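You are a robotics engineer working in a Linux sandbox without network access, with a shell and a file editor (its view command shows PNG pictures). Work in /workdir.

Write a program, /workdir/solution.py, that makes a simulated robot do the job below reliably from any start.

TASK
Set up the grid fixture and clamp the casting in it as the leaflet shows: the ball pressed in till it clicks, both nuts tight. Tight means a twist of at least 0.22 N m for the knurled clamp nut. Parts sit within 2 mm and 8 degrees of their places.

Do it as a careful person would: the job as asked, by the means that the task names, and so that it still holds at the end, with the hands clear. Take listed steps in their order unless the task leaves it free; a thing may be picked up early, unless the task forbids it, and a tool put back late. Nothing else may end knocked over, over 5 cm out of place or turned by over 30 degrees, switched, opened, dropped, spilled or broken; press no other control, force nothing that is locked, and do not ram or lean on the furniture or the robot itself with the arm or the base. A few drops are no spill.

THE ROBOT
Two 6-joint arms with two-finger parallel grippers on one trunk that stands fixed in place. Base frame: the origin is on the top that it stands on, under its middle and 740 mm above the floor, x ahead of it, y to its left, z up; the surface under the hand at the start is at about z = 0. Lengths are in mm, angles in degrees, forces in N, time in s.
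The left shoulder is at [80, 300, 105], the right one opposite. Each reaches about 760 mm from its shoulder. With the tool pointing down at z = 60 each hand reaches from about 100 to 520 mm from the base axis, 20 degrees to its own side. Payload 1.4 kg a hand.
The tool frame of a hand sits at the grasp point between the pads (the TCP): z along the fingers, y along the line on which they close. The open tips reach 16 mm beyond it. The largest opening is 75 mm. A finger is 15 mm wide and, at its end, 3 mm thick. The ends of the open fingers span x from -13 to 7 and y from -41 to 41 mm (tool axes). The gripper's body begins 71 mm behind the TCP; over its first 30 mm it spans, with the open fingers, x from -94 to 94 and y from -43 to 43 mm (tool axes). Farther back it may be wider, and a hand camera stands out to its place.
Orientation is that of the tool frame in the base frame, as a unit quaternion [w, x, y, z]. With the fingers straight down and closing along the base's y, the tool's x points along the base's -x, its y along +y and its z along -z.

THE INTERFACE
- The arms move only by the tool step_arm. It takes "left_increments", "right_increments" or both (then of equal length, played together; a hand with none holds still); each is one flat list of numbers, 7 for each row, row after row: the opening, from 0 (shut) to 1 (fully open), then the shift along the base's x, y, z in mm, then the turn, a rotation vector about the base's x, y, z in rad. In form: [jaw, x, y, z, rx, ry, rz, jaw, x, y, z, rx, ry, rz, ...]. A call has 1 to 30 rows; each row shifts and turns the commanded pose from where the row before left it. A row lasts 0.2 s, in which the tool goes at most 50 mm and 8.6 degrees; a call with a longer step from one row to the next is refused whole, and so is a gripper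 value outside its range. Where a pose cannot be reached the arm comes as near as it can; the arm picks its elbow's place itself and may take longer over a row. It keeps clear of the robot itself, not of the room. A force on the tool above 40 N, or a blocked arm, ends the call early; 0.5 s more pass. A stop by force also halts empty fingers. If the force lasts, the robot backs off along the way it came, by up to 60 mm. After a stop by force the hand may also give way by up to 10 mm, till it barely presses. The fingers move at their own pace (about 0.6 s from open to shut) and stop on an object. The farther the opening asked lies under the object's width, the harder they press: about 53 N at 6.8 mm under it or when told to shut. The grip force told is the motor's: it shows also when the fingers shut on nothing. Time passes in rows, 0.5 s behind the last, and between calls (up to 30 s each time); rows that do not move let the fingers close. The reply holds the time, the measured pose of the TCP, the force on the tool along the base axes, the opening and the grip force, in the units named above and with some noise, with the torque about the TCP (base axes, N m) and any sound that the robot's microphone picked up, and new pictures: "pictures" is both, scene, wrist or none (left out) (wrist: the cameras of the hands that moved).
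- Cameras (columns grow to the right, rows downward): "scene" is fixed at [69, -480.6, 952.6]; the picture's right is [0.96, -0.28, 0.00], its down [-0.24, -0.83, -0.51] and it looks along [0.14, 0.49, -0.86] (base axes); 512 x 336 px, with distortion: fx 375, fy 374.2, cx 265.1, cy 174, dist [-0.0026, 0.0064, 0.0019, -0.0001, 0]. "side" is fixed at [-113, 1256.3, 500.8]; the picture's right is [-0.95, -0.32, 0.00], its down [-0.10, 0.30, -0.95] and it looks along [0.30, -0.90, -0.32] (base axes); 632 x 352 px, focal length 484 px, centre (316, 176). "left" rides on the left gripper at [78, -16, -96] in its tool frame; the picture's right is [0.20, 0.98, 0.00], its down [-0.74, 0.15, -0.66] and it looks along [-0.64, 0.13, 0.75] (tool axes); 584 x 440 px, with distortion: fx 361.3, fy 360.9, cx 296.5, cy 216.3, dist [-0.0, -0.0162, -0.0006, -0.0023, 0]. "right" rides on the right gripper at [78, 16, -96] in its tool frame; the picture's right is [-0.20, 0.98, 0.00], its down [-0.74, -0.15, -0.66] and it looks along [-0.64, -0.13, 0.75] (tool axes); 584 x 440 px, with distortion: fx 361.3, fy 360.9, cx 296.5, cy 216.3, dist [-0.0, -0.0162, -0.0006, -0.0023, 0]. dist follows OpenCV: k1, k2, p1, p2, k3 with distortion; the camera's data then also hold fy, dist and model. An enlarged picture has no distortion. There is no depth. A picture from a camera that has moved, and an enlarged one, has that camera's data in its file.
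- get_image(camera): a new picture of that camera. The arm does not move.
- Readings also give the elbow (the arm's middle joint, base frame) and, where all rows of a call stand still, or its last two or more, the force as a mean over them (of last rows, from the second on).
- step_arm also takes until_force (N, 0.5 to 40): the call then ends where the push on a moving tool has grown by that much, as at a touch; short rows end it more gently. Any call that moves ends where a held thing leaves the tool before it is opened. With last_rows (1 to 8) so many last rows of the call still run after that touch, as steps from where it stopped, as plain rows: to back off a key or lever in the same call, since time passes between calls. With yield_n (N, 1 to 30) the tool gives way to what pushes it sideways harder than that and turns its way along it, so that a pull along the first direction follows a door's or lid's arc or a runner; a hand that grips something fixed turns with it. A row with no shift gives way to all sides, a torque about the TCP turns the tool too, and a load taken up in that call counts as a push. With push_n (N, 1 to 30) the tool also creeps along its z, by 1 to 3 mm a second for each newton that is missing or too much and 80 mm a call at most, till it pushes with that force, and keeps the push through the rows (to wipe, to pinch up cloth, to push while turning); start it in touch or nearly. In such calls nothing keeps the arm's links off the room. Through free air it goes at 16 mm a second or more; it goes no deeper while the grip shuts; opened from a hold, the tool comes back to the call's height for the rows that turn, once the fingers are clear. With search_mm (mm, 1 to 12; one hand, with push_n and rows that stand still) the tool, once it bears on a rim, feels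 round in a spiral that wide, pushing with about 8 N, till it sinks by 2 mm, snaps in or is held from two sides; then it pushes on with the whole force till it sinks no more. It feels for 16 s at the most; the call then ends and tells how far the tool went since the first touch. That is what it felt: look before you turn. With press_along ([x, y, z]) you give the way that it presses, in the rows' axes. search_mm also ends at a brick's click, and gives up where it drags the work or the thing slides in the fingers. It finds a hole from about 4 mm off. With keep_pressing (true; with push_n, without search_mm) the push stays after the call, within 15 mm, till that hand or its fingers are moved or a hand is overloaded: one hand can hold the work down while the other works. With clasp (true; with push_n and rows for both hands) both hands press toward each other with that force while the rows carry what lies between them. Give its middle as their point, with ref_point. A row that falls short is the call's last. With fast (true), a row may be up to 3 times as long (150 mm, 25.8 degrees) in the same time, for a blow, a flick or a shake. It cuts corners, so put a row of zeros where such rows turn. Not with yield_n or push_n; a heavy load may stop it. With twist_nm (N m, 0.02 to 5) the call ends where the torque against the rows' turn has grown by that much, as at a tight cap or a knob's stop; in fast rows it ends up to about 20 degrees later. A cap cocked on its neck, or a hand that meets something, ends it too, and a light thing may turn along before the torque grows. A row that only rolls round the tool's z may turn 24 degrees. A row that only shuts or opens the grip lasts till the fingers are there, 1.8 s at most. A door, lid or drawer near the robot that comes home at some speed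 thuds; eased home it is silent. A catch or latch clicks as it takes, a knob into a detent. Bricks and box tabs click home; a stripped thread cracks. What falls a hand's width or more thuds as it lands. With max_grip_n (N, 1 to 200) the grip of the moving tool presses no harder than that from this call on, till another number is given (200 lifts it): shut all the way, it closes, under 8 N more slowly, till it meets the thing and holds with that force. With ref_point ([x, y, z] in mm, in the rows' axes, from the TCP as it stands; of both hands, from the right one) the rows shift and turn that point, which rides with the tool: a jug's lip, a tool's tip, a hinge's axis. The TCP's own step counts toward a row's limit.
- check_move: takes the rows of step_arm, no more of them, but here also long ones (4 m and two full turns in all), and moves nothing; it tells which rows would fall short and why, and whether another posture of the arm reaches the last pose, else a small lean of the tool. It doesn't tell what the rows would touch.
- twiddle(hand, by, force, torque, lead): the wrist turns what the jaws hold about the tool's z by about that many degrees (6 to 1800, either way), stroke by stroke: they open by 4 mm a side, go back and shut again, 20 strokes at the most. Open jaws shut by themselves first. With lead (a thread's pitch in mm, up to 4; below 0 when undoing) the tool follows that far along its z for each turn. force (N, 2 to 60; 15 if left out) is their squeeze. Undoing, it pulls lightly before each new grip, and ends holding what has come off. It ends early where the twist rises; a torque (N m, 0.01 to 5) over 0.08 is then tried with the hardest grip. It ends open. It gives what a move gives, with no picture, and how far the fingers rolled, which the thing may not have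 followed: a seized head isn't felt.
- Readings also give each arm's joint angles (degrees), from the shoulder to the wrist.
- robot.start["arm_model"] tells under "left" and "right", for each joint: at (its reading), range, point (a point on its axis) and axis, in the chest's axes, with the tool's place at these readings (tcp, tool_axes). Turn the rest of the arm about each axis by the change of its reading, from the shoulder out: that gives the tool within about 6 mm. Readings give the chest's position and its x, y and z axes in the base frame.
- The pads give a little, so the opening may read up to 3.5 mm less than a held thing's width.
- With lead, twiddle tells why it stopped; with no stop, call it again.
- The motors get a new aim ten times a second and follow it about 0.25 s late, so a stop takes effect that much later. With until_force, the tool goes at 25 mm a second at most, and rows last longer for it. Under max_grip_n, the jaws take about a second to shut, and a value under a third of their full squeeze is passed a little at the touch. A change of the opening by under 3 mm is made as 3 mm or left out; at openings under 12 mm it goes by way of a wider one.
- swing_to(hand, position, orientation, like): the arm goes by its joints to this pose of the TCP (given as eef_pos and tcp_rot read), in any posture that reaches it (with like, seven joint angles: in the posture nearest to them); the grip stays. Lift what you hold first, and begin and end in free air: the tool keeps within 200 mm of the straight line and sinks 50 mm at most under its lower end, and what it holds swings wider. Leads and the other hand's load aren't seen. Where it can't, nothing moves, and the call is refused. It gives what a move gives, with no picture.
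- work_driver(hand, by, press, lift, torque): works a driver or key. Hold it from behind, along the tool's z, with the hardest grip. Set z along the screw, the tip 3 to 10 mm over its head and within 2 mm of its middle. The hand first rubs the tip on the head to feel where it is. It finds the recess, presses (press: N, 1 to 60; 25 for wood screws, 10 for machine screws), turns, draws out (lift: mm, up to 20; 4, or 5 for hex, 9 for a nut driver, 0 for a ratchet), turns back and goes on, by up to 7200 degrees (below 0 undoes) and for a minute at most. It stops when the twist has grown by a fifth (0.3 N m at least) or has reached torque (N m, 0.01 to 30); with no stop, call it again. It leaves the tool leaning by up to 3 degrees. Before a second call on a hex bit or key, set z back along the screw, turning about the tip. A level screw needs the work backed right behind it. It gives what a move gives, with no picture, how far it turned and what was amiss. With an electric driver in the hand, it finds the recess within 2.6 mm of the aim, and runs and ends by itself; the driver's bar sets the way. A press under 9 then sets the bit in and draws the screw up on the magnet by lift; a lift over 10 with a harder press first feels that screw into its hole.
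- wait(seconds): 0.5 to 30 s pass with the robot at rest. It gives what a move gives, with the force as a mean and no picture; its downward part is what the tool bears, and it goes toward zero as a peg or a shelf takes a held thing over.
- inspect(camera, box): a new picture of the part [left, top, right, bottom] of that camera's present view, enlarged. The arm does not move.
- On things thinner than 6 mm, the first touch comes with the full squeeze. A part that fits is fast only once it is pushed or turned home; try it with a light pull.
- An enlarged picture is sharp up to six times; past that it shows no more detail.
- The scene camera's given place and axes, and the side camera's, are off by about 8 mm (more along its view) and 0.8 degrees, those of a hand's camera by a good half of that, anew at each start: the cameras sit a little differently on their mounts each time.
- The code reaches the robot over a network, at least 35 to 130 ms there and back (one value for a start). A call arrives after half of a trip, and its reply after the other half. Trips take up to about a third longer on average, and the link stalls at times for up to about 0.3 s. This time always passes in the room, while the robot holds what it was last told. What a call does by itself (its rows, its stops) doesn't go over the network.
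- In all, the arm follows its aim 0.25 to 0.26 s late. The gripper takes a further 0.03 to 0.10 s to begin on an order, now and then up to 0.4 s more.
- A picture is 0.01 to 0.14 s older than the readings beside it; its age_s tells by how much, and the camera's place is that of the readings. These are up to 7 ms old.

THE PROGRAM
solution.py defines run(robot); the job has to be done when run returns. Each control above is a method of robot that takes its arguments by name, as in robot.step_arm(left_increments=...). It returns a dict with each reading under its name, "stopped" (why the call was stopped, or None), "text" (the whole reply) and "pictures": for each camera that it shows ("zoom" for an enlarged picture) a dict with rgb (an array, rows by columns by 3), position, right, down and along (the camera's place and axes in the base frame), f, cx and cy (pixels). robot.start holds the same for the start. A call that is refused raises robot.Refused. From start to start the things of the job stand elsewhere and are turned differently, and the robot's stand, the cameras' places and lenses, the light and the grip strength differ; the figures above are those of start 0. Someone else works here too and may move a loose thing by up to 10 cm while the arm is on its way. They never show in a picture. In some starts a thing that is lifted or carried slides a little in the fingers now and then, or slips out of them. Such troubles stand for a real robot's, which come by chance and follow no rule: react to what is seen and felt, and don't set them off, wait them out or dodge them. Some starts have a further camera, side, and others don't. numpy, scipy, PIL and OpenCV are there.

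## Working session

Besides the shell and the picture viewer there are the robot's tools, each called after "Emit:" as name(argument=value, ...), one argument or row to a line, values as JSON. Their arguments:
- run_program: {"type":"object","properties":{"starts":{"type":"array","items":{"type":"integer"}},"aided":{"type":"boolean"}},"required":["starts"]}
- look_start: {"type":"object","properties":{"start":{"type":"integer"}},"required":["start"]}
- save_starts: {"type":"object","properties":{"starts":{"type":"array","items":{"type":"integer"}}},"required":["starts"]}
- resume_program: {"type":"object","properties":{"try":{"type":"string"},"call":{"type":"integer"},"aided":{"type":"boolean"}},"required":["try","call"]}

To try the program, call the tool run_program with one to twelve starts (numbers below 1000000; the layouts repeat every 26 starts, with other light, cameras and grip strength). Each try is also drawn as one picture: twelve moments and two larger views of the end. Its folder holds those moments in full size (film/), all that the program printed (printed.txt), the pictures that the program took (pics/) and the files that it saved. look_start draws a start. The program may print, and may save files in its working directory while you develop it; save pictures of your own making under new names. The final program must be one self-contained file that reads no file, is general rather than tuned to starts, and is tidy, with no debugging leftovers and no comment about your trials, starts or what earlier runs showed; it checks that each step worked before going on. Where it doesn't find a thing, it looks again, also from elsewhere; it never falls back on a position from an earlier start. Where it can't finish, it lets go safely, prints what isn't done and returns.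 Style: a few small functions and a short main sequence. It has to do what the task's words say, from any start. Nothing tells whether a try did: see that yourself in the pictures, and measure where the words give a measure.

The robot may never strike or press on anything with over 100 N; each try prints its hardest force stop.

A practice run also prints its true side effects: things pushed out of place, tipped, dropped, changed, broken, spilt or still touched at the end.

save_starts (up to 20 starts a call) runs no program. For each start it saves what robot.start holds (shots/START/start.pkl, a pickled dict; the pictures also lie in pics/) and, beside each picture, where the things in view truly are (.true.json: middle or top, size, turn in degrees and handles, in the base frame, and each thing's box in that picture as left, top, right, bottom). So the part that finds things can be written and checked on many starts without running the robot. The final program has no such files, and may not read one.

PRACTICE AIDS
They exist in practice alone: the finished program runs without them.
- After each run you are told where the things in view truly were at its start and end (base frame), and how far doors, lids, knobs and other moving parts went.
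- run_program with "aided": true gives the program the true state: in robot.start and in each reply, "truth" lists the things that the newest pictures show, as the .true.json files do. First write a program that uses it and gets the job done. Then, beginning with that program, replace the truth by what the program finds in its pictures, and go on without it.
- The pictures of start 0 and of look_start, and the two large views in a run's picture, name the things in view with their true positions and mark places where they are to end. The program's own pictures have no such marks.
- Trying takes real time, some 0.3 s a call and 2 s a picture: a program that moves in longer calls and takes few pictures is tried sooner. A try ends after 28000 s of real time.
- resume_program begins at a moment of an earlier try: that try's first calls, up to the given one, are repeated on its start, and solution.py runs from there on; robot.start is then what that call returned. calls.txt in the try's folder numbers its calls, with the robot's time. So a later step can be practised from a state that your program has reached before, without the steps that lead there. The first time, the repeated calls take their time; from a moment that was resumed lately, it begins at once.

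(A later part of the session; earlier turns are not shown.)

```bash
cd /workdir/dev; cat src/80_plan* src/85_carry*
```

```text
# ---------------------------------------------------------------- choosing grips

TILTS, SPINS = DEG * np.arange(-175, 185, 5), DEG * np.arange(0, 360, 10)


def grip_pose(kind, tilt, spin):
    """The tool in the part's frame. A tilt turns it about the line on which the fingers close."""
    bend = np.sin(2 * np.abs(tilt))[..., None]
    return (shift(kind.grip + 2 * bend * Z) @ turn(2, spin) @ turn(1, tilt) @ DOWN
            @ shift((-11 - 1.5 * np.abs(bend)) * Z))


def grip_table(kind):
    """All grips, by tilt and spin; two more rows take a lying part by its ends."""
    endwise = shift(np.mean(kind.ends) * Z) @ turn(2, SPINS) @ turn(0, DEG * np.array([[90], [-90]])) @ shift(-9 * Z)
    return np.vstack([grip_pose(kind, *np.meshgrid(TILTS, SPINS, indexing="ij")), endwise])


def elbow_room(cell, arm, part, pose, q, opening):
    """The gaps of a hand that is open round the part at this pose; it may all but touch what the part rests on."""
    under = [floor for floor in cell.floors if floor.top == cell.level(pose[:3, 3])]
    beside = [solid for solid in cell.obstacles(arm, part) if solid not in under]
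    under += [CASTING.hull[0].moved(pose)] * (part.kind is CASTING)
    return np.minimum(arm.gaps(q, beside, opening, []), 3 * arm.gaps(q, under, opening, []) + 6)


def grip_costs(cell, part, pose, grips, hover=HOVER):
    """How awkward these grips, all of one span, are for each arm with the part at this pose; inf if they can't be."""
    tools, opening = pose @ grips.reshape(-1, 4, 4), part.kind.opening(grips[0, 0])
    upright = (tools[:, 2, 2] < -0.5) & (np.abs(tools[:, 2, 1]) < 0.36)
    costs = np.full((2, len(tools)), np.inf)
    for arm, row in zip(cell.arms, costs):
        q, above = (arm.joints_at(raised(tools[upright], z)) for z in (0, hover))
        room = np.minimum(joint_room(q), joint_room(above)) / DEG
        index, q, room = (values[room > 2] for values in (np.flatnonzero(upright), q, room))
        gaps = elbow_room(cell, arm, part, pose, q, opening)
        row[index] = np.where(gaps > -3, 80 / np.clip(gaps, 0.5, 16) - 40 * np.minimum(gaps, 0)
                              + 40 / np.minimum(room, 12)
                              + 12 * (1 + tools[index, 2, 2]) + 40 * np.abs(tools[index, 2, 1])
                              + 0.5 * np.abs(q[:, 5]), np.inf)
    return costs.reshape(2, *grips.shape[:2])


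def spin_costs(kind):
    """The cost of gripping with one spin and putting down with another.

    A round part needs no certain spin. A strap that is gripped askew turns into line with the fingers.
    """
    skew = np.abs(wrapped(SPINS[:, None] - SPINS))
    if kind is STRAP:
        return np.where((skew < 35 * DEG) & (np.abs(np.sin(SPINS)) < 0.01), 50 * skew, np.inf)
    return np.where(kind.round | (skew < DEG), 0, np.inf)


def stopovers(cell, part):
    """Free poses on the bench or the plate where the part can be put down for a new grip."""
    kind, poses = part.kind, []
    spots = [(x, y, -TOP) for x in range(-240, 241, 60) for y in (-150, -215)]
    for x, y, z in spots + [(x, y, 0) for x in (-105, -45, 15) for y in (-45, 45)]:
        for lying, rest in enumerate(kind.rests[:2]):
            turns = [0] if kind.round and not lying else np.arange(8) * np.pi / 4
            poses += [cell.plate @ shift(x, y, z) @ turn(2, angle) @ rest for angle in turns if lying or z < 0]
    poses = np.array(poses)
    return poses[gaps_between(kind.hull, raised(poses, 8), cell.obstacles(cell.arms[0], part)) > 7]


@dataclass
class Leg:
    """One carry: which arm grips which part how, and where it puts it."""
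    cost: float
    arm: Arm
    part: Part
    grip: np.ndarray     # the tool in the part's frame, before the fingers shut
    release: np.ndarray  # the tool in the target's frame
    target: np.ndarray
    place: np.ndarray    # the target in the plate's frame; None for a stopover


def plan_legs(cell, part, place, stops, whim):
    """For each way to grip the part, the first carry of the best way to the place with up to so many stopovers."""
    kind, spins, grips = part.kind, spin_costs(part.kind), grip_table(part.kind)
    targets = [cell.plate @ place, *(stopovers(cell, part) if stops else [])]
    hovers = [HOVER, kind.entry + 25] + [HOVER] * (len(targets) - 1)
    costs = np.array([np.hstack([grip_costs(cell, part, pose, rows, hover) for rows in (grips[:-2], grips[-2:])])
                      for pose, hover in zip([part.pose, *targets], hovers)])
    costs += whim * CHANCE.random(costs.shape)
    taking, costs = costs[0], costs[1:]
    onward = np.r_[0, np.full(len(targets) - 1, np.inf)]
    for _ in range(stops):
        putting = (costs + onward[:, None, None, None]).min(0)
        onward[1:] = (costs[1:] + (putting[:, :, None] + spins).min(-1)).min((1, 2, 3))
        onward[1:] += [10 + 15 * (cell.level(pose[:3, 3]) > 0) for pose in targets[1:]]
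    putting = costs + onward[:, None, None, None]
    total = taking[..., None] + spins + putting.min(0)[:, :, None]
    for side, tilt, first in np.argwhere(total.min(-1) < np.inf):
        last = total[side, tilt, first].argmin()
        stop = putting[:, side, tilt, last].argmin()
        yield Leg(total[side, tilt, first, last], cell.arms[side], part, grips[tilt, first], grips[tilt, last],
                  targets[stop], None if stop else place)


def cheapest(cell, legs, limit=np.inf):
    """The cheapest of the legs that the robot admits, or None."""
    return next((leg for leg in sorted(legs, key=lambda leg: leg.cost) if leg.cost < limit
                 and cell.admits(leg.arm, leg.part.pose @ leg.grip)
                 and cell.admits(leg.arm, leg.target @ leg.release)), None)


def choose_leg(cell, kind, whim):
    """The best next carry for any loose part of this kind; whim varies the choice."""
    loose = cell.loose(kind)
    if not loose:
        raise Trouble(f"no loose {kind.name} is to be seen")
    loose = [part for part in loose if cell.floors[1].distance(part.body[None] * [1, 1, 0]) < 0] or loose
    for stops, limit in ((0, 70 + 2 * whim), (2, np.inf)):
        pairs = itertools.product(loose, cell.free_places(kind))
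        if leg := cheapest(cell, [leg for pair in pairs for leg in plan_legs(cell, *pair, stops, whim)], limit):
            note("leg", kind.name, np.round(leg.cost), leg.arm.name, "from", leg.part.body, round(leg.part.pose[2, 2]), "tilt", round(np.arccos(-(leg.part.pose @ leg.grip)[2, 2]) / DEG), "to", leg.target[:3, 3], round(leg.target[2, 2]), "tilt", round(np.arccos(-(leg.target @ leg.release)[2, 2]) / DEG), "span", kind.span(leg.grip))
            return leg
    cell.busy_at = loose[0].body
    cell.parts.remove(loose[0])
    raise Trouble(f"the {kind.name} can't be gripped where it lies")


# ---------------------------------------------------------------- measuring at close range

SURE = 0.55  # the least support of a part that is truly seen in its place


def spun_like(kind, pose, other):
    """The same pose; that of a round part is spun about its axis to lie nearest to the other."""
    between = inv(pose) @ other
    return pose @ turn(2, kind.round * np.arctan2(between[1, 0] - between[0, 1], between[0, 0] + between[1, 1]))


def sight_loose(cell, arm, part):
    """Measures a loose part from the hand that hovers over it."""
    expected, part.support = part.pose, 0.45
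    cell.take_stock(arm.look())
    if part in cell.parts:
        picture = arm.close_up(part)
        picture.screens += cell.floors[1:] + cell.hulls(part)
        guesses = [shift(x, y, 0) @ part.pose for x, y in itertools.product((0, -6, 6), repeat=2)]
        if part.kind.round:
            guesses += postures(part.kind, picture, picture.project(part.body), cell.level(part.body))
        seen = best_fit(picture, part.kind, guesses, 4)
        note("loose", part.kind.name, round(part.support, 2), round(seen.support, 2), tw(spun_like(part.kind, seen.pose, expected), expected))
        if seen.support > 0.3:
            part.pose, part.support = spun_like(part.kind, seen.pose, expected), max(seen.support, 0.6)
            return
        cell.parts.remove(part)
    raise Trouble(f"the {part.kind.name} is no longer where it was")


def sight_plate(cell, arm):
    """The plate's pose as this hand sees it, which takes out what is left of the arm's errors."""
    picture = arm.look()
    picture.screens += [solid.moved(picture.tool) for solid in arm.load] + cell.hulls()
    fit = fit_pose(picture, PLATE, cell.plate, [3] * 3 + [0.5 * DEG] * 3, 5)
    note("  plate", round(fit.support, 2), fit.count, tw(fit.pose, cell.plate))
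    return fit.pose if fit.support > 0.5 and fit.count > 30 else cell.plate


def sight_held(arm):
    """Measures how the part sits in the fingers, where it may have slid."""
    kind = arm.part.kind
    if not arm.grips():
        raise Trouble(f"the {kind.name} has slipped out")
    picture = arm.close_up(Part(kind, arm.tool @ arm.held))
    best, pads = Fit(picture.tool @ arm.held, 0.2), picture.tool @ shift(11 * Z)
    for drop, swing in itertools.product((0, 5, 10), DEG * np.array([0, -12, 12])):
        guess = raised(pads @ turn(1, swing) @ shift(-11 * Z) @ arm.held, -drop)
        fit = fit_pose(picture, kind.shape, guess, [2, 1, 2, DEG, 4 * DEG, DEG], 3, picture.tool)
        if fit.support - 0.08 * bool(drop or swing) > best.support:
            best = fit
    note("  held", round(best.support, 2), best.count, tw(inv(picture.tool) @ best.pose, arm.held))
    arm.held = inv(picture.tool) @ best.pose


def sight_seated(cell, arm, part):
    """Measures a part at its place; gives that place as the hand sees it, and the part's offset from it."""
    plate, picture = sight_plate(cell, arm), arm.close_up(part)
    to_local, place = plate @ inv(cell.plate), plate @ part.place
    picture.screens += [solid.moved(plate) for solid in PLATE.solids]
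    picture.screens += [solid.moved(to_local) for solid in cell.hulls(part)]
    slack = [1, 1, 2, DEG, DEG, STILL if part.kind.round else 2 * DEG]
    fits = [fit_pose(picture, part.kind.shape.bare(), guess, slack)
            for guess in (to_local @ part.pose, *raised(place, [0, 5, 13]))]
    fit = max(fits, key=lambda fit: fit.support + 0.05 * (fit is fits[0]))
    part.pose, part.support = inv(to_local) @ fit.pose if fit.support > SURE else part.pose, fit.support
    note("  seated", part.kind.name, round(fit.support, 2), fit.count, tw(inv(place) @ fit.pose, np.eye(4)), np.array([f.support for f in fits]))
    return place, (inv(place) @ fit.pose)[:3, 3]


def sits_well(part, offset):
    return part.support > SURE and norm(offset[:2]) < 2.5 and offset[2] < (5 if part.kind is BALL else 2.5)


def confirm(cell, part, arm=None):
    """Makes sure, from several sides if need be, that a part sits in its place; if not, it counts as loose."""
    for _ in range(3):
        if not arm and (picture := cell.look_at(part.body)):
            arm = cell.arms[picture.side < 0]
        if arm and sits_well(part, sight_seated(cell, arm, part)[1]):
            part.done = part.kind not in (BALL, NUT)
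            return
        arm = None
    part.place = None
    if part.support < SURE:
        cell.parts.remove(part)
    raise Trouble(f"the {part.kind.name} did not sit in its place")


# ---------------------------------------------------------------- carrying

def roomy_opening(cell, leg, tool):
    """The opening that shares the room between the part and its neighbours; None if there is none."""
    q, least = leg.arm.joints_at(tool[None]), leg.part.kind.opening(leg.grip)
    gap = elbow_room(cell, leg.arm, leg.part, leg.part.pose, q, least)[0] if joint_room(q)[0] > 0 else -np.inf
    return least + np.clip(gap - 2, -2, 10) if gap > -3.5 else None


def take(cell, leg):
    """Picks the part up; False if it turns out to lie otherwise than planned."""
    arm, part, planned = leg.arm, leg.part, leg.part.pose
    arm.opening, cell.busy_at = OPEN, part.body
    cell.hover(arm, planned @ leg.grip)
    sight_loose(cell, arm, part)
    tool, moved = part.pose @ leg.grip, difference(part.pose, planned)
    opening = roomy_opening(cell, leg, tool)
    if not opening or norm(moved[:3]) > 12 or norm(moved[3:]) > 12 * DEG or not cell.admits(arm, tool):
        return False
    arm.opening = opening
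    arm.slide(tool, HOVER, 0, shake=1.1)
    note("  at grip", round(opening), tw(arm.tool, tool), arm.read("wrist_force"))
    arm.set_jaws(0)
    if not arm.grips(part.kind.span(leg.grip)):
        raise Trouble(f"the fingers missed the {part.kind.name}")
    held = inv(arm.tool) @ tool @ inv(leg.release)
    arm.part, arm.held = part, shift(-(held @ leg.release)[:3, 3] * Y) @ held
    cell.parts.remove(part)
    arm.play(arm.joints_at(raised(tool, np.linspace(0, HOVER, 5)[1:])))
    return True


def line_up(cell, leg, height):
    """The tool pose that brings the part onto its target, measured from this height over it."""
    arm = leg.arm
    arm.settle(raised(leg.target @ leg.release, height))
    sight_held(arm)
    target = leg.target if leg.place is None else sight_plate(cell, arm) @ leg.place
    pose = spun_like(leg.part.kind, target, leg.target @ leg.release @ arm.held)
    return pose @ inv(arm.held)


def peck(arm, tool, entry):
    """Lowers the held part onto its place with a light push; if it sinks, takes it home and says so."""
    heights, push = (np.interp(range(19), [4, 10, 18], values) for values in ([4, -2, -6], [0, 0.5, 2.8]))
    heights = np.maximum(entry + heights, -2)
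    arm.glide(raised(tool, heights), 1.1, 4, push, arm.held[:3, 3])
    note("  down", tw(arm.tool, tool), arm.read("wrist_force"))
    if difference(arm.tool, tool)[2] > max(entry - 2, 4):
        return False
    push = np.interp(range(14), [0, 9, 13], [2.8, 2, 0])
    arm.glide(raised(tool, np.interp(range(14), [0, 8], [heights[-1], -2])), 1.0, 1, push, arm.held[:3, 3])
    note("  home", tw(arm.tool, tool), arm.read("wrist_force"))
    return difference(arm.tool, tool)[2] < 4.5 + 2 * (arm.part.kind is BALL)


def insert(cell, leg):
    """Pecks at the place and round it till the part is home, measuring anew now and then."""
    arm, entry = leg.arm, leg.part.kind.entry
    for counts in ([0, 1, 2, 3], [0, 4, 5, 6], [0, 7, 8, 9, 10], [0, 11, 12, 13, 14, 15]):
        tool = line_up(cell, leg, entry + 20)
        arm.settle(raised(tool, entry + 4), 0.7)
        note("  over", tw(arm.tool, raised(tool, entry + 4)))
        if any(peck(arm, shift(0.9 * np.sqrt(n) * turn(2, 2.4 * n)[:3, 0]) @ tool, entry) for n in counts):
            return
        arm.slide(tool, entry - 6, entry + 15, tail=1)
    raise Trouble(f"the {leg.part.kind.name} did not go into its place")


def book(cell, leg):
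    """Notes that the part has left the hand and should now be at its target."""
    leg.part.pose, leg.part.place, cell.busy_at = leg.target, leg.place, leg.arm.tool[:3, 3]
    cell.parts.append(leg.part)
    leg.arm.part = None


def put(cell, leg):
    """Takes the held part to its target and lets go of it there."""
    arm, part, tool = leg.arm, leg.part, leg.target @ leg.release
    if leg.place is None:
        cell.go(arm, arm.joints_at(raised(tool, HOVER)))
        tool = line_up(cell, leg, 25)
        arm.slide(tool, 25, -2)
    else:
        cell.go(arm, arm.joints_at(raised(tool, part.kind.entry + 25)))
        insert(cell, leg)
    book(cell, leg)
    arm.let_go(roomy_opening(cell, leg, tool) or part.kind.opening(leg.grip))


def carry(cell, leg):
    """Makes one leg of a part's way; a part that can't be delivered is put back."""
    if take(cell, leg):
        origin = leg.part.pose @ leg.grip @ inv(leg.release)
        try:
            put(cell, leg)
        except Trouble:
            if leg.arm.part and leg.arm.grips():
                leg.arm.rise()
                put(cell, replace(leg, target=origin, place=None))
            elif leg.arm.part and norm((leg.arm.tool - leg.target)[:2, 3]) < 25:
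                book(cell, leg)
            raise
        if leg.part.seated:
            confirm(cell, leg.part, leg.arm)
```

```bash
cd /workdir/dev; cat src/90_job*; cat build.py ed.py
```

```text
# ---------------------------------------------------------------- pressing and screwing

SEAT, TIGHT, THREAD = -6.7, 0.37, 1.25  # the nut's last offset, the twist as read, and the pitch


def press_home(cell, ball):
    """Presses on top of the ball, with the fingertips a little apart, till it clicks."""
    costs = grip_costs(cell, ball, raised(ball.pose, 30), grip_table(BALL)[:-2])
    costs += 60 * np.abs(TILTS)[:, None] + CHANCE.random(costs.shape)
    side, tilt, spin = np.unravel_index(costs.argmin(), costs.shape)
    touch = shift(26 * Z) @ turn(2, SPINS[spin]) @ turn(1, TILTS[tilt]) @ DOWN @ shift(-23.4 * Z)
    arm = cell.arms[side]
    arm.opening = OPEN
    cell.hover(arm, ball.pose @ touch, 20)
    tool = sight_seated(cell, arm, ball)[0] @ touch
    arm.opening = 6
    arm.settle(raised(tool, 5), 0.7)
    for push in np.arange(0, 40, 2.5):
        arm.glide(raised(tool, [-2, -2]), 0.6, 2, push, 15 * Z)
        note("  press", push, tw(arm.tool, tool), arm.read("wrist_force"), arm.read("grip_width"))
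        if arm.clicked or arm.read("wrist_force")[2] > 32 or norm(difference(arm.tool, tool)[:3]) > 6:
            break
    arm.slide(tool, -5, HOVER, tail=2)
    ball.done = any(arm.clicked for arm in cell.arms)
    if not ball.done:
        confirm(cell, ball, arm)
        raise Trouble("the ball did not click")


def best_stroke(cell, nut):
    """The arm and the grips, five degrees apart, of a long clockwise stroke round the nut."""
    spins, offers = DEG * np.arange(720, -1, -5), []
    for arm, tilt in itertools.product(cell.arms, DEG * np.arange(-30, 31, 5)):
        grips = grip_pose(NUT, np.full(len(spins), tilt), spins)
        q, above = (arm.joints_at(raised(cell.plate @ nut.place @ grips, z)) for z in (SEAT, HOVER))
        free = np.minimum(joint_room(q), joint_room(above)) > 5 * DEG
        free[free] = arm.gaps(q[free], cell.obstacles(arm, nut), NUT.width + 20) > 3
        for first, end in np.flatnonzero(np.diff(np.r_[0, free, 0])).reshape(-1, 2):
            spare, merit = max(0, end - first - 40) // 2, min(end - first, 40) - 0.5 * abs(tilt) / DEG
            offers.append((merit + CHANCE.random(), arm, grips[first + spare:end - spare]))
    if not offers:
        raise Trouble("no hand can turn the nut")
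    return max(offers, key=lambda offer: offer[0])[1:]


def firm_stroke(arm, tools, last_twist):
    """Turns on in steps that shorten as the twist grows; gives the last step and the greatest twist."""
    step, twists = 0, [min(last_twist, 0.2)]
    while step < len(tools) - 1 and twists[-1] < TIGHT:
        ahead = tools[step + 1:step + (4 if max(twists[-3:]) < 0.13 else 2)]
        arm.play(arm.joints_at(np.array([*ahead, ahead[-1], ahead[-1]])))
        step += len(ahead)
        twists.append(arm.read("wrist_torque")[2])
        note("    firm", step, twists[-1], tw(arm.tool, tools[step]), arm.read("grip_width"))
        if norm(difference(arm.tool, tools[step])[:3]) > 4 or not arm.grips(NUT.width):
            break
    return step, max(twists)


def tighten(cell, nut):
    """Runs a nut down its stud, stroke by stroke, till it is seen low and has twice been felt firm."""
    arm, grips = best_stroke(cell, nut)
    note("stroke", arm.name, len(grips), np.round(np.arccos(-grips[0, 2, 2]) / DEG))
    arm.opening, twist, firm = NUT.width + 20, 0.0, 0
    cell.hover(arm, nut.pose @ grips[0])
    place, offset = sight_seated(cell, arm, nut)
    arm.slide(raised(place, offset[2]) @ grips[0], HOVER, 0, shake=1.1)
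    for turns in np.arange(0, 12, len(grips) / 72):
        tools = raised(place, offset[2]) @ grips
        if turns > 3 and offset[2] > -0.5:
            nut.place = None
            raise Trouble("the nut did not take the thread")
        arm.set_jaws(0)
        if not arm.grips(NUT.width) or not sits_well(nut, offset):
            raise Trouble("the nut is not where it should be")
        if offset[2] - SEAT > 0.8 + THREAD * len(grips) / 72:
            step, twist = len(tools) - 1, 0.0
            arm.glide(raised(tools, -2), 0.6, 1)
        else:
            step, twist = firm_stroke(arm, tools, twist)
        arm.set_jaws(NUT.width + 20)
        arm.glide(tools[step::-1], 0.7, 6)
        arm.aim = arm.joints
        place, offset = sight_seated(cell, arm, nut)
        firm += int(twist >= TIGHT) + int(twist >= 0.3)
        if firm >= 3 and offset[2] - SEAT < 0.8:
            nut.done = True
            return arm.rise()
    raise Trouble("the nut did not come tight")


# ---------------------------------------------------------------- the job

def recover(cell):
    """After a trouble, takes the busy hand clear and looks again at what it was working on."""
    for arm in cell.arms:
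        if arm.part:
            cell.busy_at = arm.tool[:3, 3]
        if arm.part or arm.gaps(arm.joints[None], cell.floors + cell.hulls()).min() < 25:
            with suppress(Trouble):
                arm.let_go(arm.read("grip_width") + 10)
    for part in cell.unfinished():
        with suppress(Trouble):
            confirm(cell, part)


def advance(cell, kind, whim):
    """Does the next thing that the parts of this kind need."""
    unfinished = cell.unfinished()
    if unfinished:
        (press_home if kind is BALL else tighten)(cell, unfinished[0])
    else:
        cell.search(kind)
        carry(cell, choose_leg(cell, kind, whim))


def fit_all(cell, kind):
    """Fits every part of a kind; after each trouble the grips are varied more."""
    troubles = []
    for _ in range(30):
        if len(troubles) < 10 and not cell.finished(kind):
            try:
                advance(cell, kind, 3 * len(troubles))
            except Trouble as trouble:
                note("TROUBLE", trouble)
                troubles.append(trouble)
                recover(cell)
    if not cell.finished(kind):
        raise troubles[-1] if troubles else Trouble(f"the {kind.name} did not reach its place")


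def run(robot):
    cell = Cell(robot)
    try:
        cell.survey()
        for kind in KINDS:
            fit_all(cell, kind)
        print("The fixture is set up and the casting is clamped.")
    except Trouble as trouble:
        print(f"Stopped: {trouble}. Not done:", ", ".join(kind.name for kind in KINDS if not cell.finished(kind)))
    for arm in cell.arms:
        with suppress(Trouble):
            cell.park(arm)
import sys,glob,re,os
d=os.path.dirname(os.path.abspath(__file__))
s=''.join(open(f).read() for f in sorted(glob.glob(d+'/src/*.py')))
if sys.argv[1:]==['final']:
    s=re.sub(r'(?m)^ *note\(.*\n','',s).rstrip()+'\n'
else:
    for f in sys.argv[1:]:
        if ':' not in f: s+='\n'+open(f).read()
    s+=open(d+'/rec.py').read()
    for f in sys.argv[1:]:
        if ':' in f: s=s.replace('RESUME=None',f"RESUME=('/workdir/runs/{f.split(':')[0]}/log.pkl',{f.split(':')[1]})")
compile(s,'s','exec');open(d+'/../solution.py','w').write(s)
def sub(f,a,b):
    import glob
    f=glob.glob(f'/workdir/dev/src/{f}*')[0]
    s=open(f).read();assert s.count(a)==1,(f,a,s.count(a));open(f,'w').write(s.replace(a,b))
```

```bash
cd /workdir; ls runs | tail -30; cat dev/sm.py; cat dev/rec.py; cat dev/t50.py; cat dev/t60.py; cat dev/coll.py; cat dev/lib.py
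```

```text
025_start5
025_start6
025_start7
025_start9
026_start5
027_start5
028_start5
029_start5
030_start1
030_start11
030_start12
030_start13
030_start14
030_start15
030_start3
030_start5
030_start6
030_start7
031_start16
031_start17
031_start18
031_start19
031_start26
031_start28
031_start30
031_start34
031_start35
031_start36
031_start38
031_start40
"""Summary of runs: python3 sm.py 025"""
import sys,glob,re,numpy as np
for d in sorted(sum((glob.glob(f'/workdir/runs/{a}*') for a in sys.argv[1:]),[])):
    try: T=open(d+'/notes.txt').read().split('\n')
    except OSError: continue
    g=lambda p:[l for l in T if re.search(p,l)]
    sup=lambda p,i:[float(re.search(p+r'[a-z ]* ((?:-?[\d.]+ ?)+)',l).group(1).split()[i]) for l in g(p)]
    tries=[];n=0
    for l in T:
        if ' down ' in l: n+=1
        if ' leg ' in l and n: tries.append(n);n=0
    tries.append(n)
    mn=lambda v:min(v) if v else None
    print(d[14:],'tries',''.join(map(str,tries)),'legs',len(g(r'\] leg')),'min loose',mn(sup(r'\] loose',1)),'held',mn(sup(r'\]   held',0)),'plate',mn(sup(r'\]   plate',0)),'seated',mn(sup(r'\]   seated',0)),'press',[l.split()[3] for l in g(' press ')][-1:],'stock',len(g(r'^   [a-z]')))
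    for l in g(r'TROUBLE|REFUSED|Traceback|Error|no photo|heard: (?!snap)')[:12]: print('     ',l[:170])

# ---- development recorder
import pickle as _pk, time as _tm, traceback as _tb
np.set_printoptions(precision=2,suppress=True,linewidth=200)
RESUME=None
def _dec(r): return {**r,'pictures':{c:{**p,'rgb':cv2.imdecode(p['rgb'],1)} for c,p in r.get('pictures',{}).items()}}
class Rec:
    def __init__(s,robot):
        s._r=robot;s.old=[]
        if RESUME:
            f=open(RESUME[0],'rb');s.old=[_pk.load(f) for _ in range(RESUME[1]+1)];robot.start=_dec(s.old[0][2])
        s.Refused=robot.Refused;s.start=robot.start;s.f=open('log.pkl','wb');s.n=0;s.txt=open('notes.txt','w');s.put('start',{},robot.start)
    def put(s,name,k,r):
        r=dict(r);r['pictures']={c:{**p,'rgb':cv2.imencode('.png',p['rgb'],[cv2.IMWRITE_PNG_COMPRESSION,1])[1]} for c,p in (r.get('pictures') or {}).items()}
        _pk.dump((name,k,r),s.f);s.f.flush();s.last=r
    def __getattr__(s,name):
        def f(**k):
            s.n+=1
            try:
                if s.n<len(s.old):
                    assert s.old[s.n][0]==name,(s.n,name,s.old[s.n][0])
                    if 'refused' in s.old[s.n][2]: raise s.Refused(s.old[s.n][2]['refused'])
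                    r=_dec(s.old[s.n][2])
                else: r=getattr(s._r,name)(**k)
            except s.Refused as e:
                s.put(name,k,{'refused':str(e)});note('REFUSED',name,e);raise
            s.put(name,k,r)
            x=[l for l in r['text'].split('\n') if not l.startswith(('left_','right_','time','chest','left joints','right joints'))]
            if name not in('inspect','get_image') and (x or r.get('stopped')): note('  >',name,r.get('stopped'),x)
            return r
        return f
REC=None
def note(*a):
    if REC is None: print(*a);return
    print(f"[{REC.n} {REC.last.get('time_s',0):.0f}]",*a,file=REC.txt,flush=True)
def tw(a,b): return difference(a,b)*[1,1,1,1/DEG,1/DEG,1/DEG]
_run=run
def run(robot):
    global REC
    REC=Rec(robot);t=_tm.time();c=_tm.process_time()
    try: _run(REC)
    except Exception: note(_tb.format_exc());print(_tb.format_exc()[-600:])
    print('calls',REC.n,'real',round(_tm.time()-t),'cpu',round(_tm.process_time()-c))
from off import *
def cus(t,names='*'):
    for f in sorted(glob.glob(f'cu_{names}.pkl')):
        for d in pickle.load(open(f,'rb')):
            if d['t']==t:
                d['pic'].rgb=d['pic'].rgb.astype(np.float32);d['run']=f[12:-4];d['K']=KINDS[d['kind']];yield d
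if __name__=='__main__':
    D=[d for d in cus('seated') if d['K'] is not NUT]
    for k in KINDS[:-1]: print(k.name,np.array(sorted(d['sup'] for d in D if d['K'] is k)))
    D.sort(key=lambda d:d['sup']);ims=[]
    for d in D[:20]:
        im=draw(d['pic'],d['K'].shape,d['plate']@d['place']@shift(d['off']));cv2.putText(im,f"{d['run']} {d['n']} {d['sup']:.2f} {d['off']}",(5,25),0,.7,(255,0,0),2);ims.append(im)
    mont(ims,5,scale=.65)
from t50 import *
def held(d,shape):
    picture=d['pic'];H=d['before']
    best, pads = Fit(picture.tool @ H, 0.2), picture.tool @ shift(11 * Z)
    for drop, swing in itertools.product((0, 5, 10), DEG * np.array([0, -12, 12])):
        guess = raised(pads @ turn(1, swing) @ shift(-11 * Z) @ H, -drop)
        fit = fit_pose(picture, shape, guess, [2, 1, 2, DEG, 4 * DEG, DEG], 3, picture.tool)
        if fit.support - 0.08 * bool(drop or swing) > best.support: best = fit
    return best
if __name__=='__main__':
  D=list(cus('held',sys.argv[1]))
  for k in KINDS:
    print(k.name)
    for d in D:
        if d['K'] is not k: continue
        a,b=held(d,k.shape),held(d,k.shape.bare())
        tip=lambda f:apply(f.pose,[0,0,k.ends[0]])
        e=tip(b)-tip(a)
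        print(f"  {d['run']:3}{d['n']:4} {a.support:.2f} {b.support:.2f}",e.round(1),'ang %.1f'%(np.arccos(min(1,a.pose[:3,2]@b.pose[:3,2]))/DEG),'<<<' if norm(e[:2])>1 else '',flush=True)
"""Replays runs and keeps the close-ups: SRC=src_v4 python3 coll.py 025_start1 ..."""
from fake import *
import lib,copy
def slim(p):
    p=copy.copy(p);p.rgb=p.rgb.astype(np.float16);return p
for name in sys.argv[1:]:
    lib.CHANCE=np.random.default_rng(0);lib.note=lambda *a:None
    R=Replay(name);out=[];st={}
    if not hasattr(lib,'O'): lib.O=(lib.Arm.close_up,lib.Arm.look,lib.sight_plate,lib.sight_seated,lib.sight_loose,lib.sight_held)
    O=lib.O
    def cu(s,p): st['zoom']=O[0](s,p);return st['zoom']
    def lk(s): st['wide']=O[1](s);return st['wide']
    def sp(c,a): st['plate']=O[2](c,a);return st['plate']
    def ss(c,a,p):
        b=p.pose.copy();r=O[3](c,a,p)
        out.append(dict(t='seated',n=R.n,kind=KINDS.index(p.kind),pic=slim(st['zoom']),plate=st['plate'],place=p.place,before=st['plate']@inv(c.plate)@b,sup=p.support,off=r[1]));return r
    def sl(c,a,p):
        b=p.pose.copy();st['zoom']=None
        try: O[4](c,a,p)
        finally:
            if st['zoom'] is not None: out.append(dict(t='loose',n=R.n,kind=KINDS.index(p.kind),pic=slim(st['zoom']),before=b,pose=p.pose,sup=p.support,floors=c.floors,plate=c.plate))
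    def sh(a):
        b=a.held.copy();O[5](a);out.append(dict(t='held',n=R.n,kind=KINDS.index(a.part.kind),pic=slim(st['zoom']),before=b,held=a.held))
    lib.Arm.close_up,lib.Arm.look,lib.sight_plate,lib.sight_seated,lib.sight_loose,lib.sight_held=cu,lk,sp,ss,sl,sh
    try: lib.run(R)
    except End: pass
    print(name,R.n,len(R.L),len(out),flush=True)
    pickle.dump(out,open(f'cu_{name}.pkl','wb'))
import glob,os,pickle,sys
_d=os.path.dirname(os.path.abspath(__file__))
for _f in sorted(glob.glob(_d+'/'+os.environ.get('SRC','src')+'/*.py')):
    exec(compile(open(_f).read(),_f,'exec'))
from mont import mont
np.set_printoptions(precision=2,suppress=True,linewidth=170)
def draw(pic,shape,pose,im=None,s=1,col=(255,0,255)):
    if im is None: im=cv2.resize(np.clip(255*(pic.rgb/255)**.75,0,255).astype(np.uint8),None,fx=s,fy=s,interpolation=cv2.INTER_CUBIC)
    b=inv(pose)
    P,_,_,pa=shape.edge_points(apply(b,pic.eye),[x.moved(b) for x in pic.screens],max(.5,4/s/pic.scale(pose[:3,3])))
    for u,p in zip((pic.project(apply(pose,P))+.5)*s-.5,pa):
        if np.abs(u).max()<5000: cv2.circle(im,(int(round(u[0])),int(round(u[1]))),1 if s>1 else 0,(0,255,255) if p=='steel' else col,-1)
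    return im
def crop(im,u,r):
    return cv2.getRectSubPix(im,(2*r,2*r),(float(round(u[0]))+.5,float(round(u[1]))+.5))
def note(*a): print(*a)
def tw(a,b): return difference(a,b)*[1,1,1,1/DEG,1/DEG,1/DEG]
def load(run):
    out=[]
    with open(glob.glob(f'/workdir/runs/{run}/log.pkl' if 'start' in run else f'/workdir/runs/{run}*/log.pkl')[0],'rb') as f:
        while True:
            try: out.append(pickle.load(f))
            except EOFError: return out
def dec(r):
    return {**r,'pictures':{c:{**p,'rgb':cv2.imdecode(p['rgb'],1)} for c,p in r.get('pictures',{}).items()}}
def gam(m,g=.75): return np.clip(255*(np.clip(m,0,255)/255)**g,0,255).astype(np.uint8)
```

```bash
cd /workdir; grep -n -A60 "leg casting" runs/031_start16/notes.txt | head -120
```

```text
233:[369 780] leg casting 22.0 right from [ 622.36 -262.33   16.28] 1 tilt 35 to [ 421.31 -117.26   36.  ] 1 tilt 35 span 44
234-[370 0]   > check_move None ['every row is in reach']
235-[371 0]   > check_move None ['every row is in reach']
236-[375 0] loose casting 0.45 0.52 [ 2.65  2.12 -1.66 -0.03  0.05  0.69]
237-[376 796]   at grip 62 [ 0.44 -1.48  1.43 -0.09 -0.04 -0.01] [-5.   0.7  0. ]
238-[379 0]   > check_move None ['every row is in reach']
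239-[380 0]   > check_move None ['every row is in reach']
240-[383 0]   held 0.32 234 [ 2.33 -0.09 -0.59  0.1   1.16  0.77]
241-[384 0]   plate 0.97 341 [ 1.27  1.58  0.55  0.36 -0.15  0.01]
242-[387 822]   over [-9.1  -4.43 -8.57 -1.2   2.79  0.17]
243-[388 828]   down [-9.33 -4.96  3.77 -0.64  2.04 -0.01] [-6.2 -4.9 -1.5]
244-[389 832]   home [-9.79 -5.22  2.1  -0.34  1.66 -0.01] [-6.6 -6.3  1. ]
245-[392 0]   plate 0.0 0 [0. 0. 0. 0. 0. 0.]
246-[393 0]   seated casting 0.0 0 [-0.  0.  0.  0.  0.  0.] [0. 0. 0. 0.]
247-[394 0]   > check_move None ['right hand would fall short: row 30 (row 30: joint 4 at its end (1 is at the shoulder); short by 8.0 mm and 4.0 degrees; no clear posture reaches the last pose from here; it does with the tool turned by [4.0, -14.0, 2.0] degrees about the base axes)']
248-[395 0]   > check_move None ['right hand would fall short: row 20, 24, 25, 26, 27, 28, 29, 30 (row 20: joint 4 at its end (1 is at the shoulder); short by 4.0 mm and 2.0 degrees; no clear posture reaches the last pose from here; it does with the tool turned by [4.0, -14.0, 2.0] degrees about the base axes)']
249-[396 0]   > check_move None ['right hand would fall short: row 24, 25, 26, 27, 28, 29, 30 (row 24: joint 4 at its end (1 is at the shoulder); short by 5.0 mm and 2.0 degrees; no clear posture reaches the last pose from here; it does with the tool turned by [4.0, -14.0, 2.0] degrees about the base axes)']
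250-[397 0]   > check_move None ['right hand would fall short: row 26, 27, 28, 29, 30 (row 26: joint 4 at its end (1 is at the shoulder); short by 9.0 mm and 2.0 degrees; no clear posture reaches the last pose from here; it does with the tool turned by [4.0, -14.0, 2.0] degrees about the base axes)']
251-[398 0]   > check_move None ['right hand would fall short: row 20, 28, 29, 30 (row 20: joint 6 at its end (1 is at the shoulder); short by 3.0 mm and 2.0 degrees; no clear posture reaches the last pose from here; it does with the tool turned by [4.0, -14.0, 2.0] degrees about the base axes)']
252-[399 0]   > check_move None ['right hand would fall short: row 19, 20, 21, 22, 23, 24, 25, 26, 27, 28, 29, 30 (row 19: joint 4 at its end (1 is at the shoulder); short by 15.0 mm and 8.0 degrees; no clear posture reaches the last pose from here; it does with the tool turned by [4.0, -14.0, 2.0] degrees about the base axes)']
253-[400 0]   > check_move None ['right hand would fall short: row 26, 27, 28, 29, 30 (row 26: joint 4 at its end (1 is at the shoulder); short by 9.0 mm and 1.0 degrees; no clear posture reaches the last pose from here; it does with the tool turned by [4.0, -14.0, 2.0] degrees about the base axes)']
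254-[401 0]   > check_move None ['right hand would fall short: row 19, 20, 21, 22, 23, 24, 25, 26, 27, 28, 29, 30 (row 19: joint 4 at its end (1 is at the shoulder); short by 4.0 mm and 2.0 degrees; no clear posture reaches the last pose from here; it does with the tool turned by [4.0, -14.0, 2.0] degrees about the base axes)']
255-[402 0]   > check_move None ['right hand would fall short: row 24, 25, 26, 27, 28, 29, 30 (row 24: joint 4 at its end (1 is at the shoulder); short by 9.0 mm and 3.0 degrees; no clear posture reaches the last pose from here; it does with the tool turned by [4.0, -14.0, 2.0] degrees about the base axes)']
256-[403 0]   > check_move None ['right hand would fall short: row 19, 20, 21, 22, 23, 24, 25, 26, 27, 28, 29, 30 (row 19: joint 4 at its end (1 is at the shoulder); short by 11.0 mm and 6.0 degrees; no clear posture reaches the last pose from here; it does with the tool turned by [4.0, -14.0, 2.0] degrees about the base axes)']
257-[404 0]   > check_move None ['right hand would fall short: row 20, 22, 23, 24, 25, 26, 27, 28, 29, 30 (row 20: joint 4 at its end (1 is at the shoulder); short by 4.0 mm and 2.0 degrees; no clear posture reaches the last pose from here; it does with the tool turned by [4.0, -14.0, 2.0] degrees about the base axes)']
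258-[405 0]   > check_move None ['right hand would fall short: row 19, 20, 21, 22, 23, 24, 25, 26, 27, 28, 29, 30 (row 19: joint 4 at its end (1 is at the shoulder); short by 14.0 mm and 9.0 degrees; no clear posture reaches the last pose from here; it does with the tool turned by [4.0, -14.0, 2.0] degrees about the base axes)']
259-[406 0]   > check_move None ['right hand would fall short: row 19, 20, 21, 22, 23, 24, 25, 26, 27, 28, 29, 30 (row 19: joint 4 at its end (1 is at the shoulder); short by 17.0 mm and 9.0 degrees; no clear posture reaches the last pose from here; it does with the tool turned by [4.0, -14.0, 2.0] degrees about the base axes)']
260-[407 0]   > check_move None ['right hand would fall short: row 29, 30 (row 29: joint 4 at its end (1 is at the shoulder); short by 5.0 mm and 1.0 degrees; no clear posture reaches the last pose from here; it does with the tool turned by [4.0, -14.0, 2.0] degrees about the base axes)']
261-[408 0]   > check_move None ['right hand would fall short: row 29, 30 (row 29: joint 4 at its end (1 is at the shoulder); short by 9.0 mm and 1.0 degrees; no clear posture reaches the last pose from here; it does with the tool turned by [4.0, -14.0, 2.0] degrees about the base axes)']
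262-[409 0]   > check_move None ['right hand would fall short: row 28, 29, 30 (row 28: joint 4 at its end (1 is at the shoulder); short by 10.0 mm and 3.0 degrees; no clear posture reaches the last pose from here; it does with the tool turned by [4.0, -14.0, 2.0] degrees about the base axes)']
263-[410 0]   > check_move None ['right hand would fall short: row 20, 22, 23, 24, 25, 26, 27, 28, 29, 30 (row 20: joint 4 at its end (1 is at the shoulder); short by 4.0 mm and 2.0 degrees; no clear posture reaches the last pose from here; it does with the tool turned by [4.0, -14.0, 2.0] degrees about the base axes)']
264-[411 0]   > check_move None ['right hand would fall short: row 19, 20, 21, 22, 23, 24, 25, 26, 27, 28, 29, 30 (row 19: joint 4 at its end (1 is at the shoulder); short by 13.0 mm and 8.0 degrees; no clear posture reaches the last pose from here; it does with the tool turned by [4.0, -14.0, 2.0] degrees about the base axes)']
265-[412 0]   > check_move None ['right hand would fall short: row 19, 20, 21, 22, 23, 24, 25, 26, 27, 28, 29, 30 (row 19: joint 4 at its end (1 is at the shoulder); short by 6.0 mm and 3.0 degrees; no clear posture reaches the last pose from here; it does with the tool turned by [4.0, -14.0, 2.0] degrees about the base axes)']
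266-[413 0]   > check_move None ['right hand would fall short: row 29, 30 (row 29: joint 4 at its end (1 is at the shoulder); short by 6.0 mm and 1.0 degrees; no clear posture reaches the last pose from here; it does with the tool turned by [4.0, -14.0, 2.0] degrees about the base axes)']
267-[414 0]   > check_move None ['right hand would fall short: row 28, 29, 30 (row 28: joint 4 at its end (1 is at the shoulder); short by 7.0 mm and 2.0 degrees; no clear posture reaches the last pose from here; it does with the tool turned by [4.0, -14.0, 2.0] degrees about the base axes)']
268-[415 0]   > check_move None ['right hand would fall short: row 30 (row 30: joint 4 at its end (1 is at the shoulder); short by 17.0 mm and 5.0 degrees; no clear posture reaches the last pose from here; it does with the tool turned by [4.0, -14.0, 2.0] degrees about the base axes)']
269-[416 0]   > check_move None ['right hand would fall short: row 25, 26, 27, 28, 29, 30 (row 25: joint 4 at its end (1 is at the shoulder); short by 17.0 mm and 2.0 degrees; no clear posture reaches the last pose from here; it does with the tool turned by [4.0, -14.0, 2.0] degrees about the base axes)']
270-[417 0]   > check_move None ['right hand would fall short: row 20, 21, 22, 23, 24, 25, 26, 27, 28, 29, 30 (row 20: joint 4 at its end (1 is at the shoulder); short by 5.0 mm and 2.0 degrees; no clear posture reaches the last pose from here; it does with the tool turned by [4.0, -14.0, 2.0] degrees about the base axes)']
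271-[418 0]   > check_move None ['right hand would fall short: row 18, 19, 20, 21, 22, 23, 24, 25, 26, 27, 28, 29, 30 (row 18: joint 4 at its end (1 is at the shoulder); short by 4.0 mm and 2.0 degrees; no clear posture reaches the last pose from here; it does with the tool turned by [4.0, -14.0, 2.0] degrees about the base axes)']
272-[419 0]   > check_move None ['right hand would fall short: row 20, 21, 22, 23, 24, 25, 26, 27, 28, 29, 30 (row 20: joint 4 at its end (1 is at the shoulder); short by 15.0 mm and 8.0 degrees; no clear posture reaches the last pose from here; it does with the tool turned by [4.0, -14.0, 2.0] degrees about the base axes)']
273-[420 0]   > check_move None ['right hand would fall short: row 19, 20, 21, 22, 23, 24, 25, 26, 27, 28, 29, 30 (row 19: joint 4 at its end (1 is at the shoulder); short by 6.0 mm and 3.0 degrees; no clear posture reaches the last pose from here; it does with the tool turned by [4.0, -14.0, 2.0] degrees about the base axes)']
274-[421 0]   > check_move None ['right hand would fall short: row 28, 29, 30 (row 28: joint 4 at its end (1 is at the shoulder); short by 5.0 mm and 2.0 degrees; no clear posture reaches the last pose from here; it does with the tool turned by [4.0, -14.0, 2.0] degrees about the base axes)']
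275-[422 0]   > check_move None ['right hand would fall short: row 29, 30 (row 29: joint 4 at its end (1 is at the shoulder); short by 17.0 mm and 1.0 degrees; no clear posture reaches the last pose from here; it does with the tool turned by [4.0, -14.0, 2.0] degrees about the base axes)']
276-[423 0]   > check_move None ['right hand would fall short: row 19, 20, 21, 22, 23, 24, 25, 26, 27, 28, 29, 30 (row 19: joint 4 at its end (1 is at the shoulder); short by 8.0 mm and 5.0 degrees; no clear posture reaches the last pose from here; it does with the tool turned by [4.0, -14.0, 2.0] degrees about the base axes)']
277-[424 0]   > check_move None ['right hand would fall short: row 19, 20, 21, 22, 23, 24, 25, 26, 27, 28, 29, 30 (row 19: joint 4 at its end (1 is at the shoulder); short by 5.0 mm and 2.0 degrees; no clear posture reaches the last pose from here; it does with the tool turned by [4.0, -14.0, 2.0] degrees about the base axes)']
278-[425 0]   > check_move None ['right hand would fall short: row 22, 23, 24, 25, 26, 27, 28, 29, 30 (row 22: joint 4 at its end (1 is at the shoulder); short by 5.0 mm and 2.0 degrees; no clear posture reaches the last pose from here; it does with the tool turned by [4.0, -14.0, 2.0] degrees about the base axes)']
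279-[426 0]   > check_move None ['right hand would fall short: row 20, 21, 22, 23, 24, 25, 26, 27, 28, 29, 30 (row 20: joint 4 at its end (1 is at the shoulder); short by 19.0 mm and 11.0 degrees; no clear posture reaches the last pose from here; it does with the tool turned by [4.0, -14.0, 2.0] degrees about the base axes)']
280-[427 0]   > check_move None ['right hand would fall short: row 29, 30 (row 29: joint 4 at its end (1 is at the shoulder); short by 5.0 mm and 2.0 degrees; no clear posture reaches the last pose from here; it does with the tool turned by [4.0, -14.0, 2.0] degrees about the base axes)']
281-[428 0]   > check_move None ['right hand would fall short: row 20, 21, 22, 23, 24, 25, 26, 27, 28, 29, 30 (row 20: joint 4 at its end (1 is at the shoulder); short by 9.0 mm and 5.0 degrees; no clear posture reaches the last pose from here; it does with the tool turned by [4.0, -14.0, 2.0] degrees about the base axes)']
282-[429 0]   > check_move None ['right hand would fall short: row 28, 29, 30 (row 28: joint 4 at its end (1 is at the shoulder); short by 11.0 mm and 3.0 degrees; no clear posture reaches the last pose from here; it does with the tool turned by [4.0, -14.0, 2.0] degrees about the base axes)']
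283-[430 0]   > check_move None ["right hand would fall short: row 8, 9, 10, 11, 12, 13, 14, 15, 16, 17, 18, 19, 20, 21, 22, 23, 24, 25, 26, 27, 28, 29, 30 (row 8: the arm would meet the robot's body; short by 58.0 mm and 12.0 degrees; no clear posture reaches the last pose from here; it does with the tool turned by [4.0, -14.0, 2.0] degrees about the base axes)"]
284-[431 0]   > check_move None ['right hand would fall short: row 20, 21, 22, 23, 24, 25, 26, 27, 28, 29, 30 (row 20: joint 4 at its end (1 is at the shoulder); short by 10.0 mm and 6.0 degrees; no clear posture reaches the last pose from here; it does with the tool turned by [4.0, -14.0, 2.0] degrees about the base axes)']
285-[432 0]   > check_move None ['right hand would fall short: row 30 (row 30: joint 4 at its end (1 is at the shoulder); short by 15.0 mm and 0.0 degrees; no clear posture reaches the last pose from here; it does with the tool turned by [4.0, -14.0, 2.0] degrees about the base axes)']
286-[433 0]   > check_move None ['right hand would fall short: row 19, 20, 21, 22, 23, 24, 25, 26, 27, 28, 29, 30 (row 19: joint 4 at its end (1 is at the shoulder); short by 6.0 mm and 3.0 degrees; no clear posture reaches the last pose from here; it does with the tool turned by [4.0, -14.0, 2.0] degrees about the base axes)']
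287-[434 0]   > check_move None ['right hand would fall short: row 23, 24, 25, 26, 27, 28, 29, 30 (row 23: joint 4 at its end (1 is at the shoulder); short by 12.0 mm and 2.0 degrees; no clear posture reaches the last pose from here; it does with the tool turned by [4.0, -14.0, 2.0] degrees about the base axes)']
288-[435 0]   > check_move None ['right hand would fall short: row 30 (row 30: joint 4 at its end (1 is at the shoulder); short by 6.0 mm and 2.0 degrees; no clear posture reaches the last pose from here; it does with the tool turned by [4.0, -14.0, 2.0] degrees about the base axes)']
289-[436 0]   > check_move None ['right hand would fall short: row 19, 20, 21, 22, 23, 24, 25, 26, 27, 28, 29, 30 (row 19: joint 4 at its end (1 is at the shoulder); short by 12.0 mm and 6.0 degrees; no clear posture reaches the last pose from here; it does with the tool turned by [4.0, -14.0, 2.0] degrees about the base axes)']
290-[437 0]   > check_move None ['right hand would fall short: row 22, 23, 24, 25, 26, 27, 28, 29, 30 (row 22: joint 4, 6 at its end (1 is at the shoulder); short by 9.0 mm and 1.0 degrees; no clear posture reaches the last pose from here; it does with the tool turned by [4.0, -14.0, 2.0] degrees about the base axes)']
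291-[438 0]   > check_move None ['right hand would fall short: row 20, 21, 22, 23, 24, 27, 28, 29, 30 (row 20: joint 6 at its end (1 is at the shoulder); short by 15.0 mm and 12.0 degrees; no clear posture reaches the last pose from here; it does with the tool turned by [4.0, -14.0, 2.0] degrees about the base axes)']
292-[439 0]   > check_move None ['right hand would fall short: row 19, 20, 21, 22, 23, 24, 25, 26, 27, 28, 29, 30 (row 19: joint 4 at its end (1 is at the shoulder); short by 10.0 mm and 6.0 degrees; no clear posture reaches the last pose from here; it does with the tool turned by [4.0, -14.0, 2.0] degrees about the base axes)']
293-[440 0]   > check_move None ['right hand would fall short: row 30 (row 30: joint 4 at its end (1 is at the shoulder); short by 14.0 mm and 5.0 degrees; no clear posture reaches the last pose from here; it does with the tool turned by [4.0, -14.0, 2.0] degrees about the base axes)']
```

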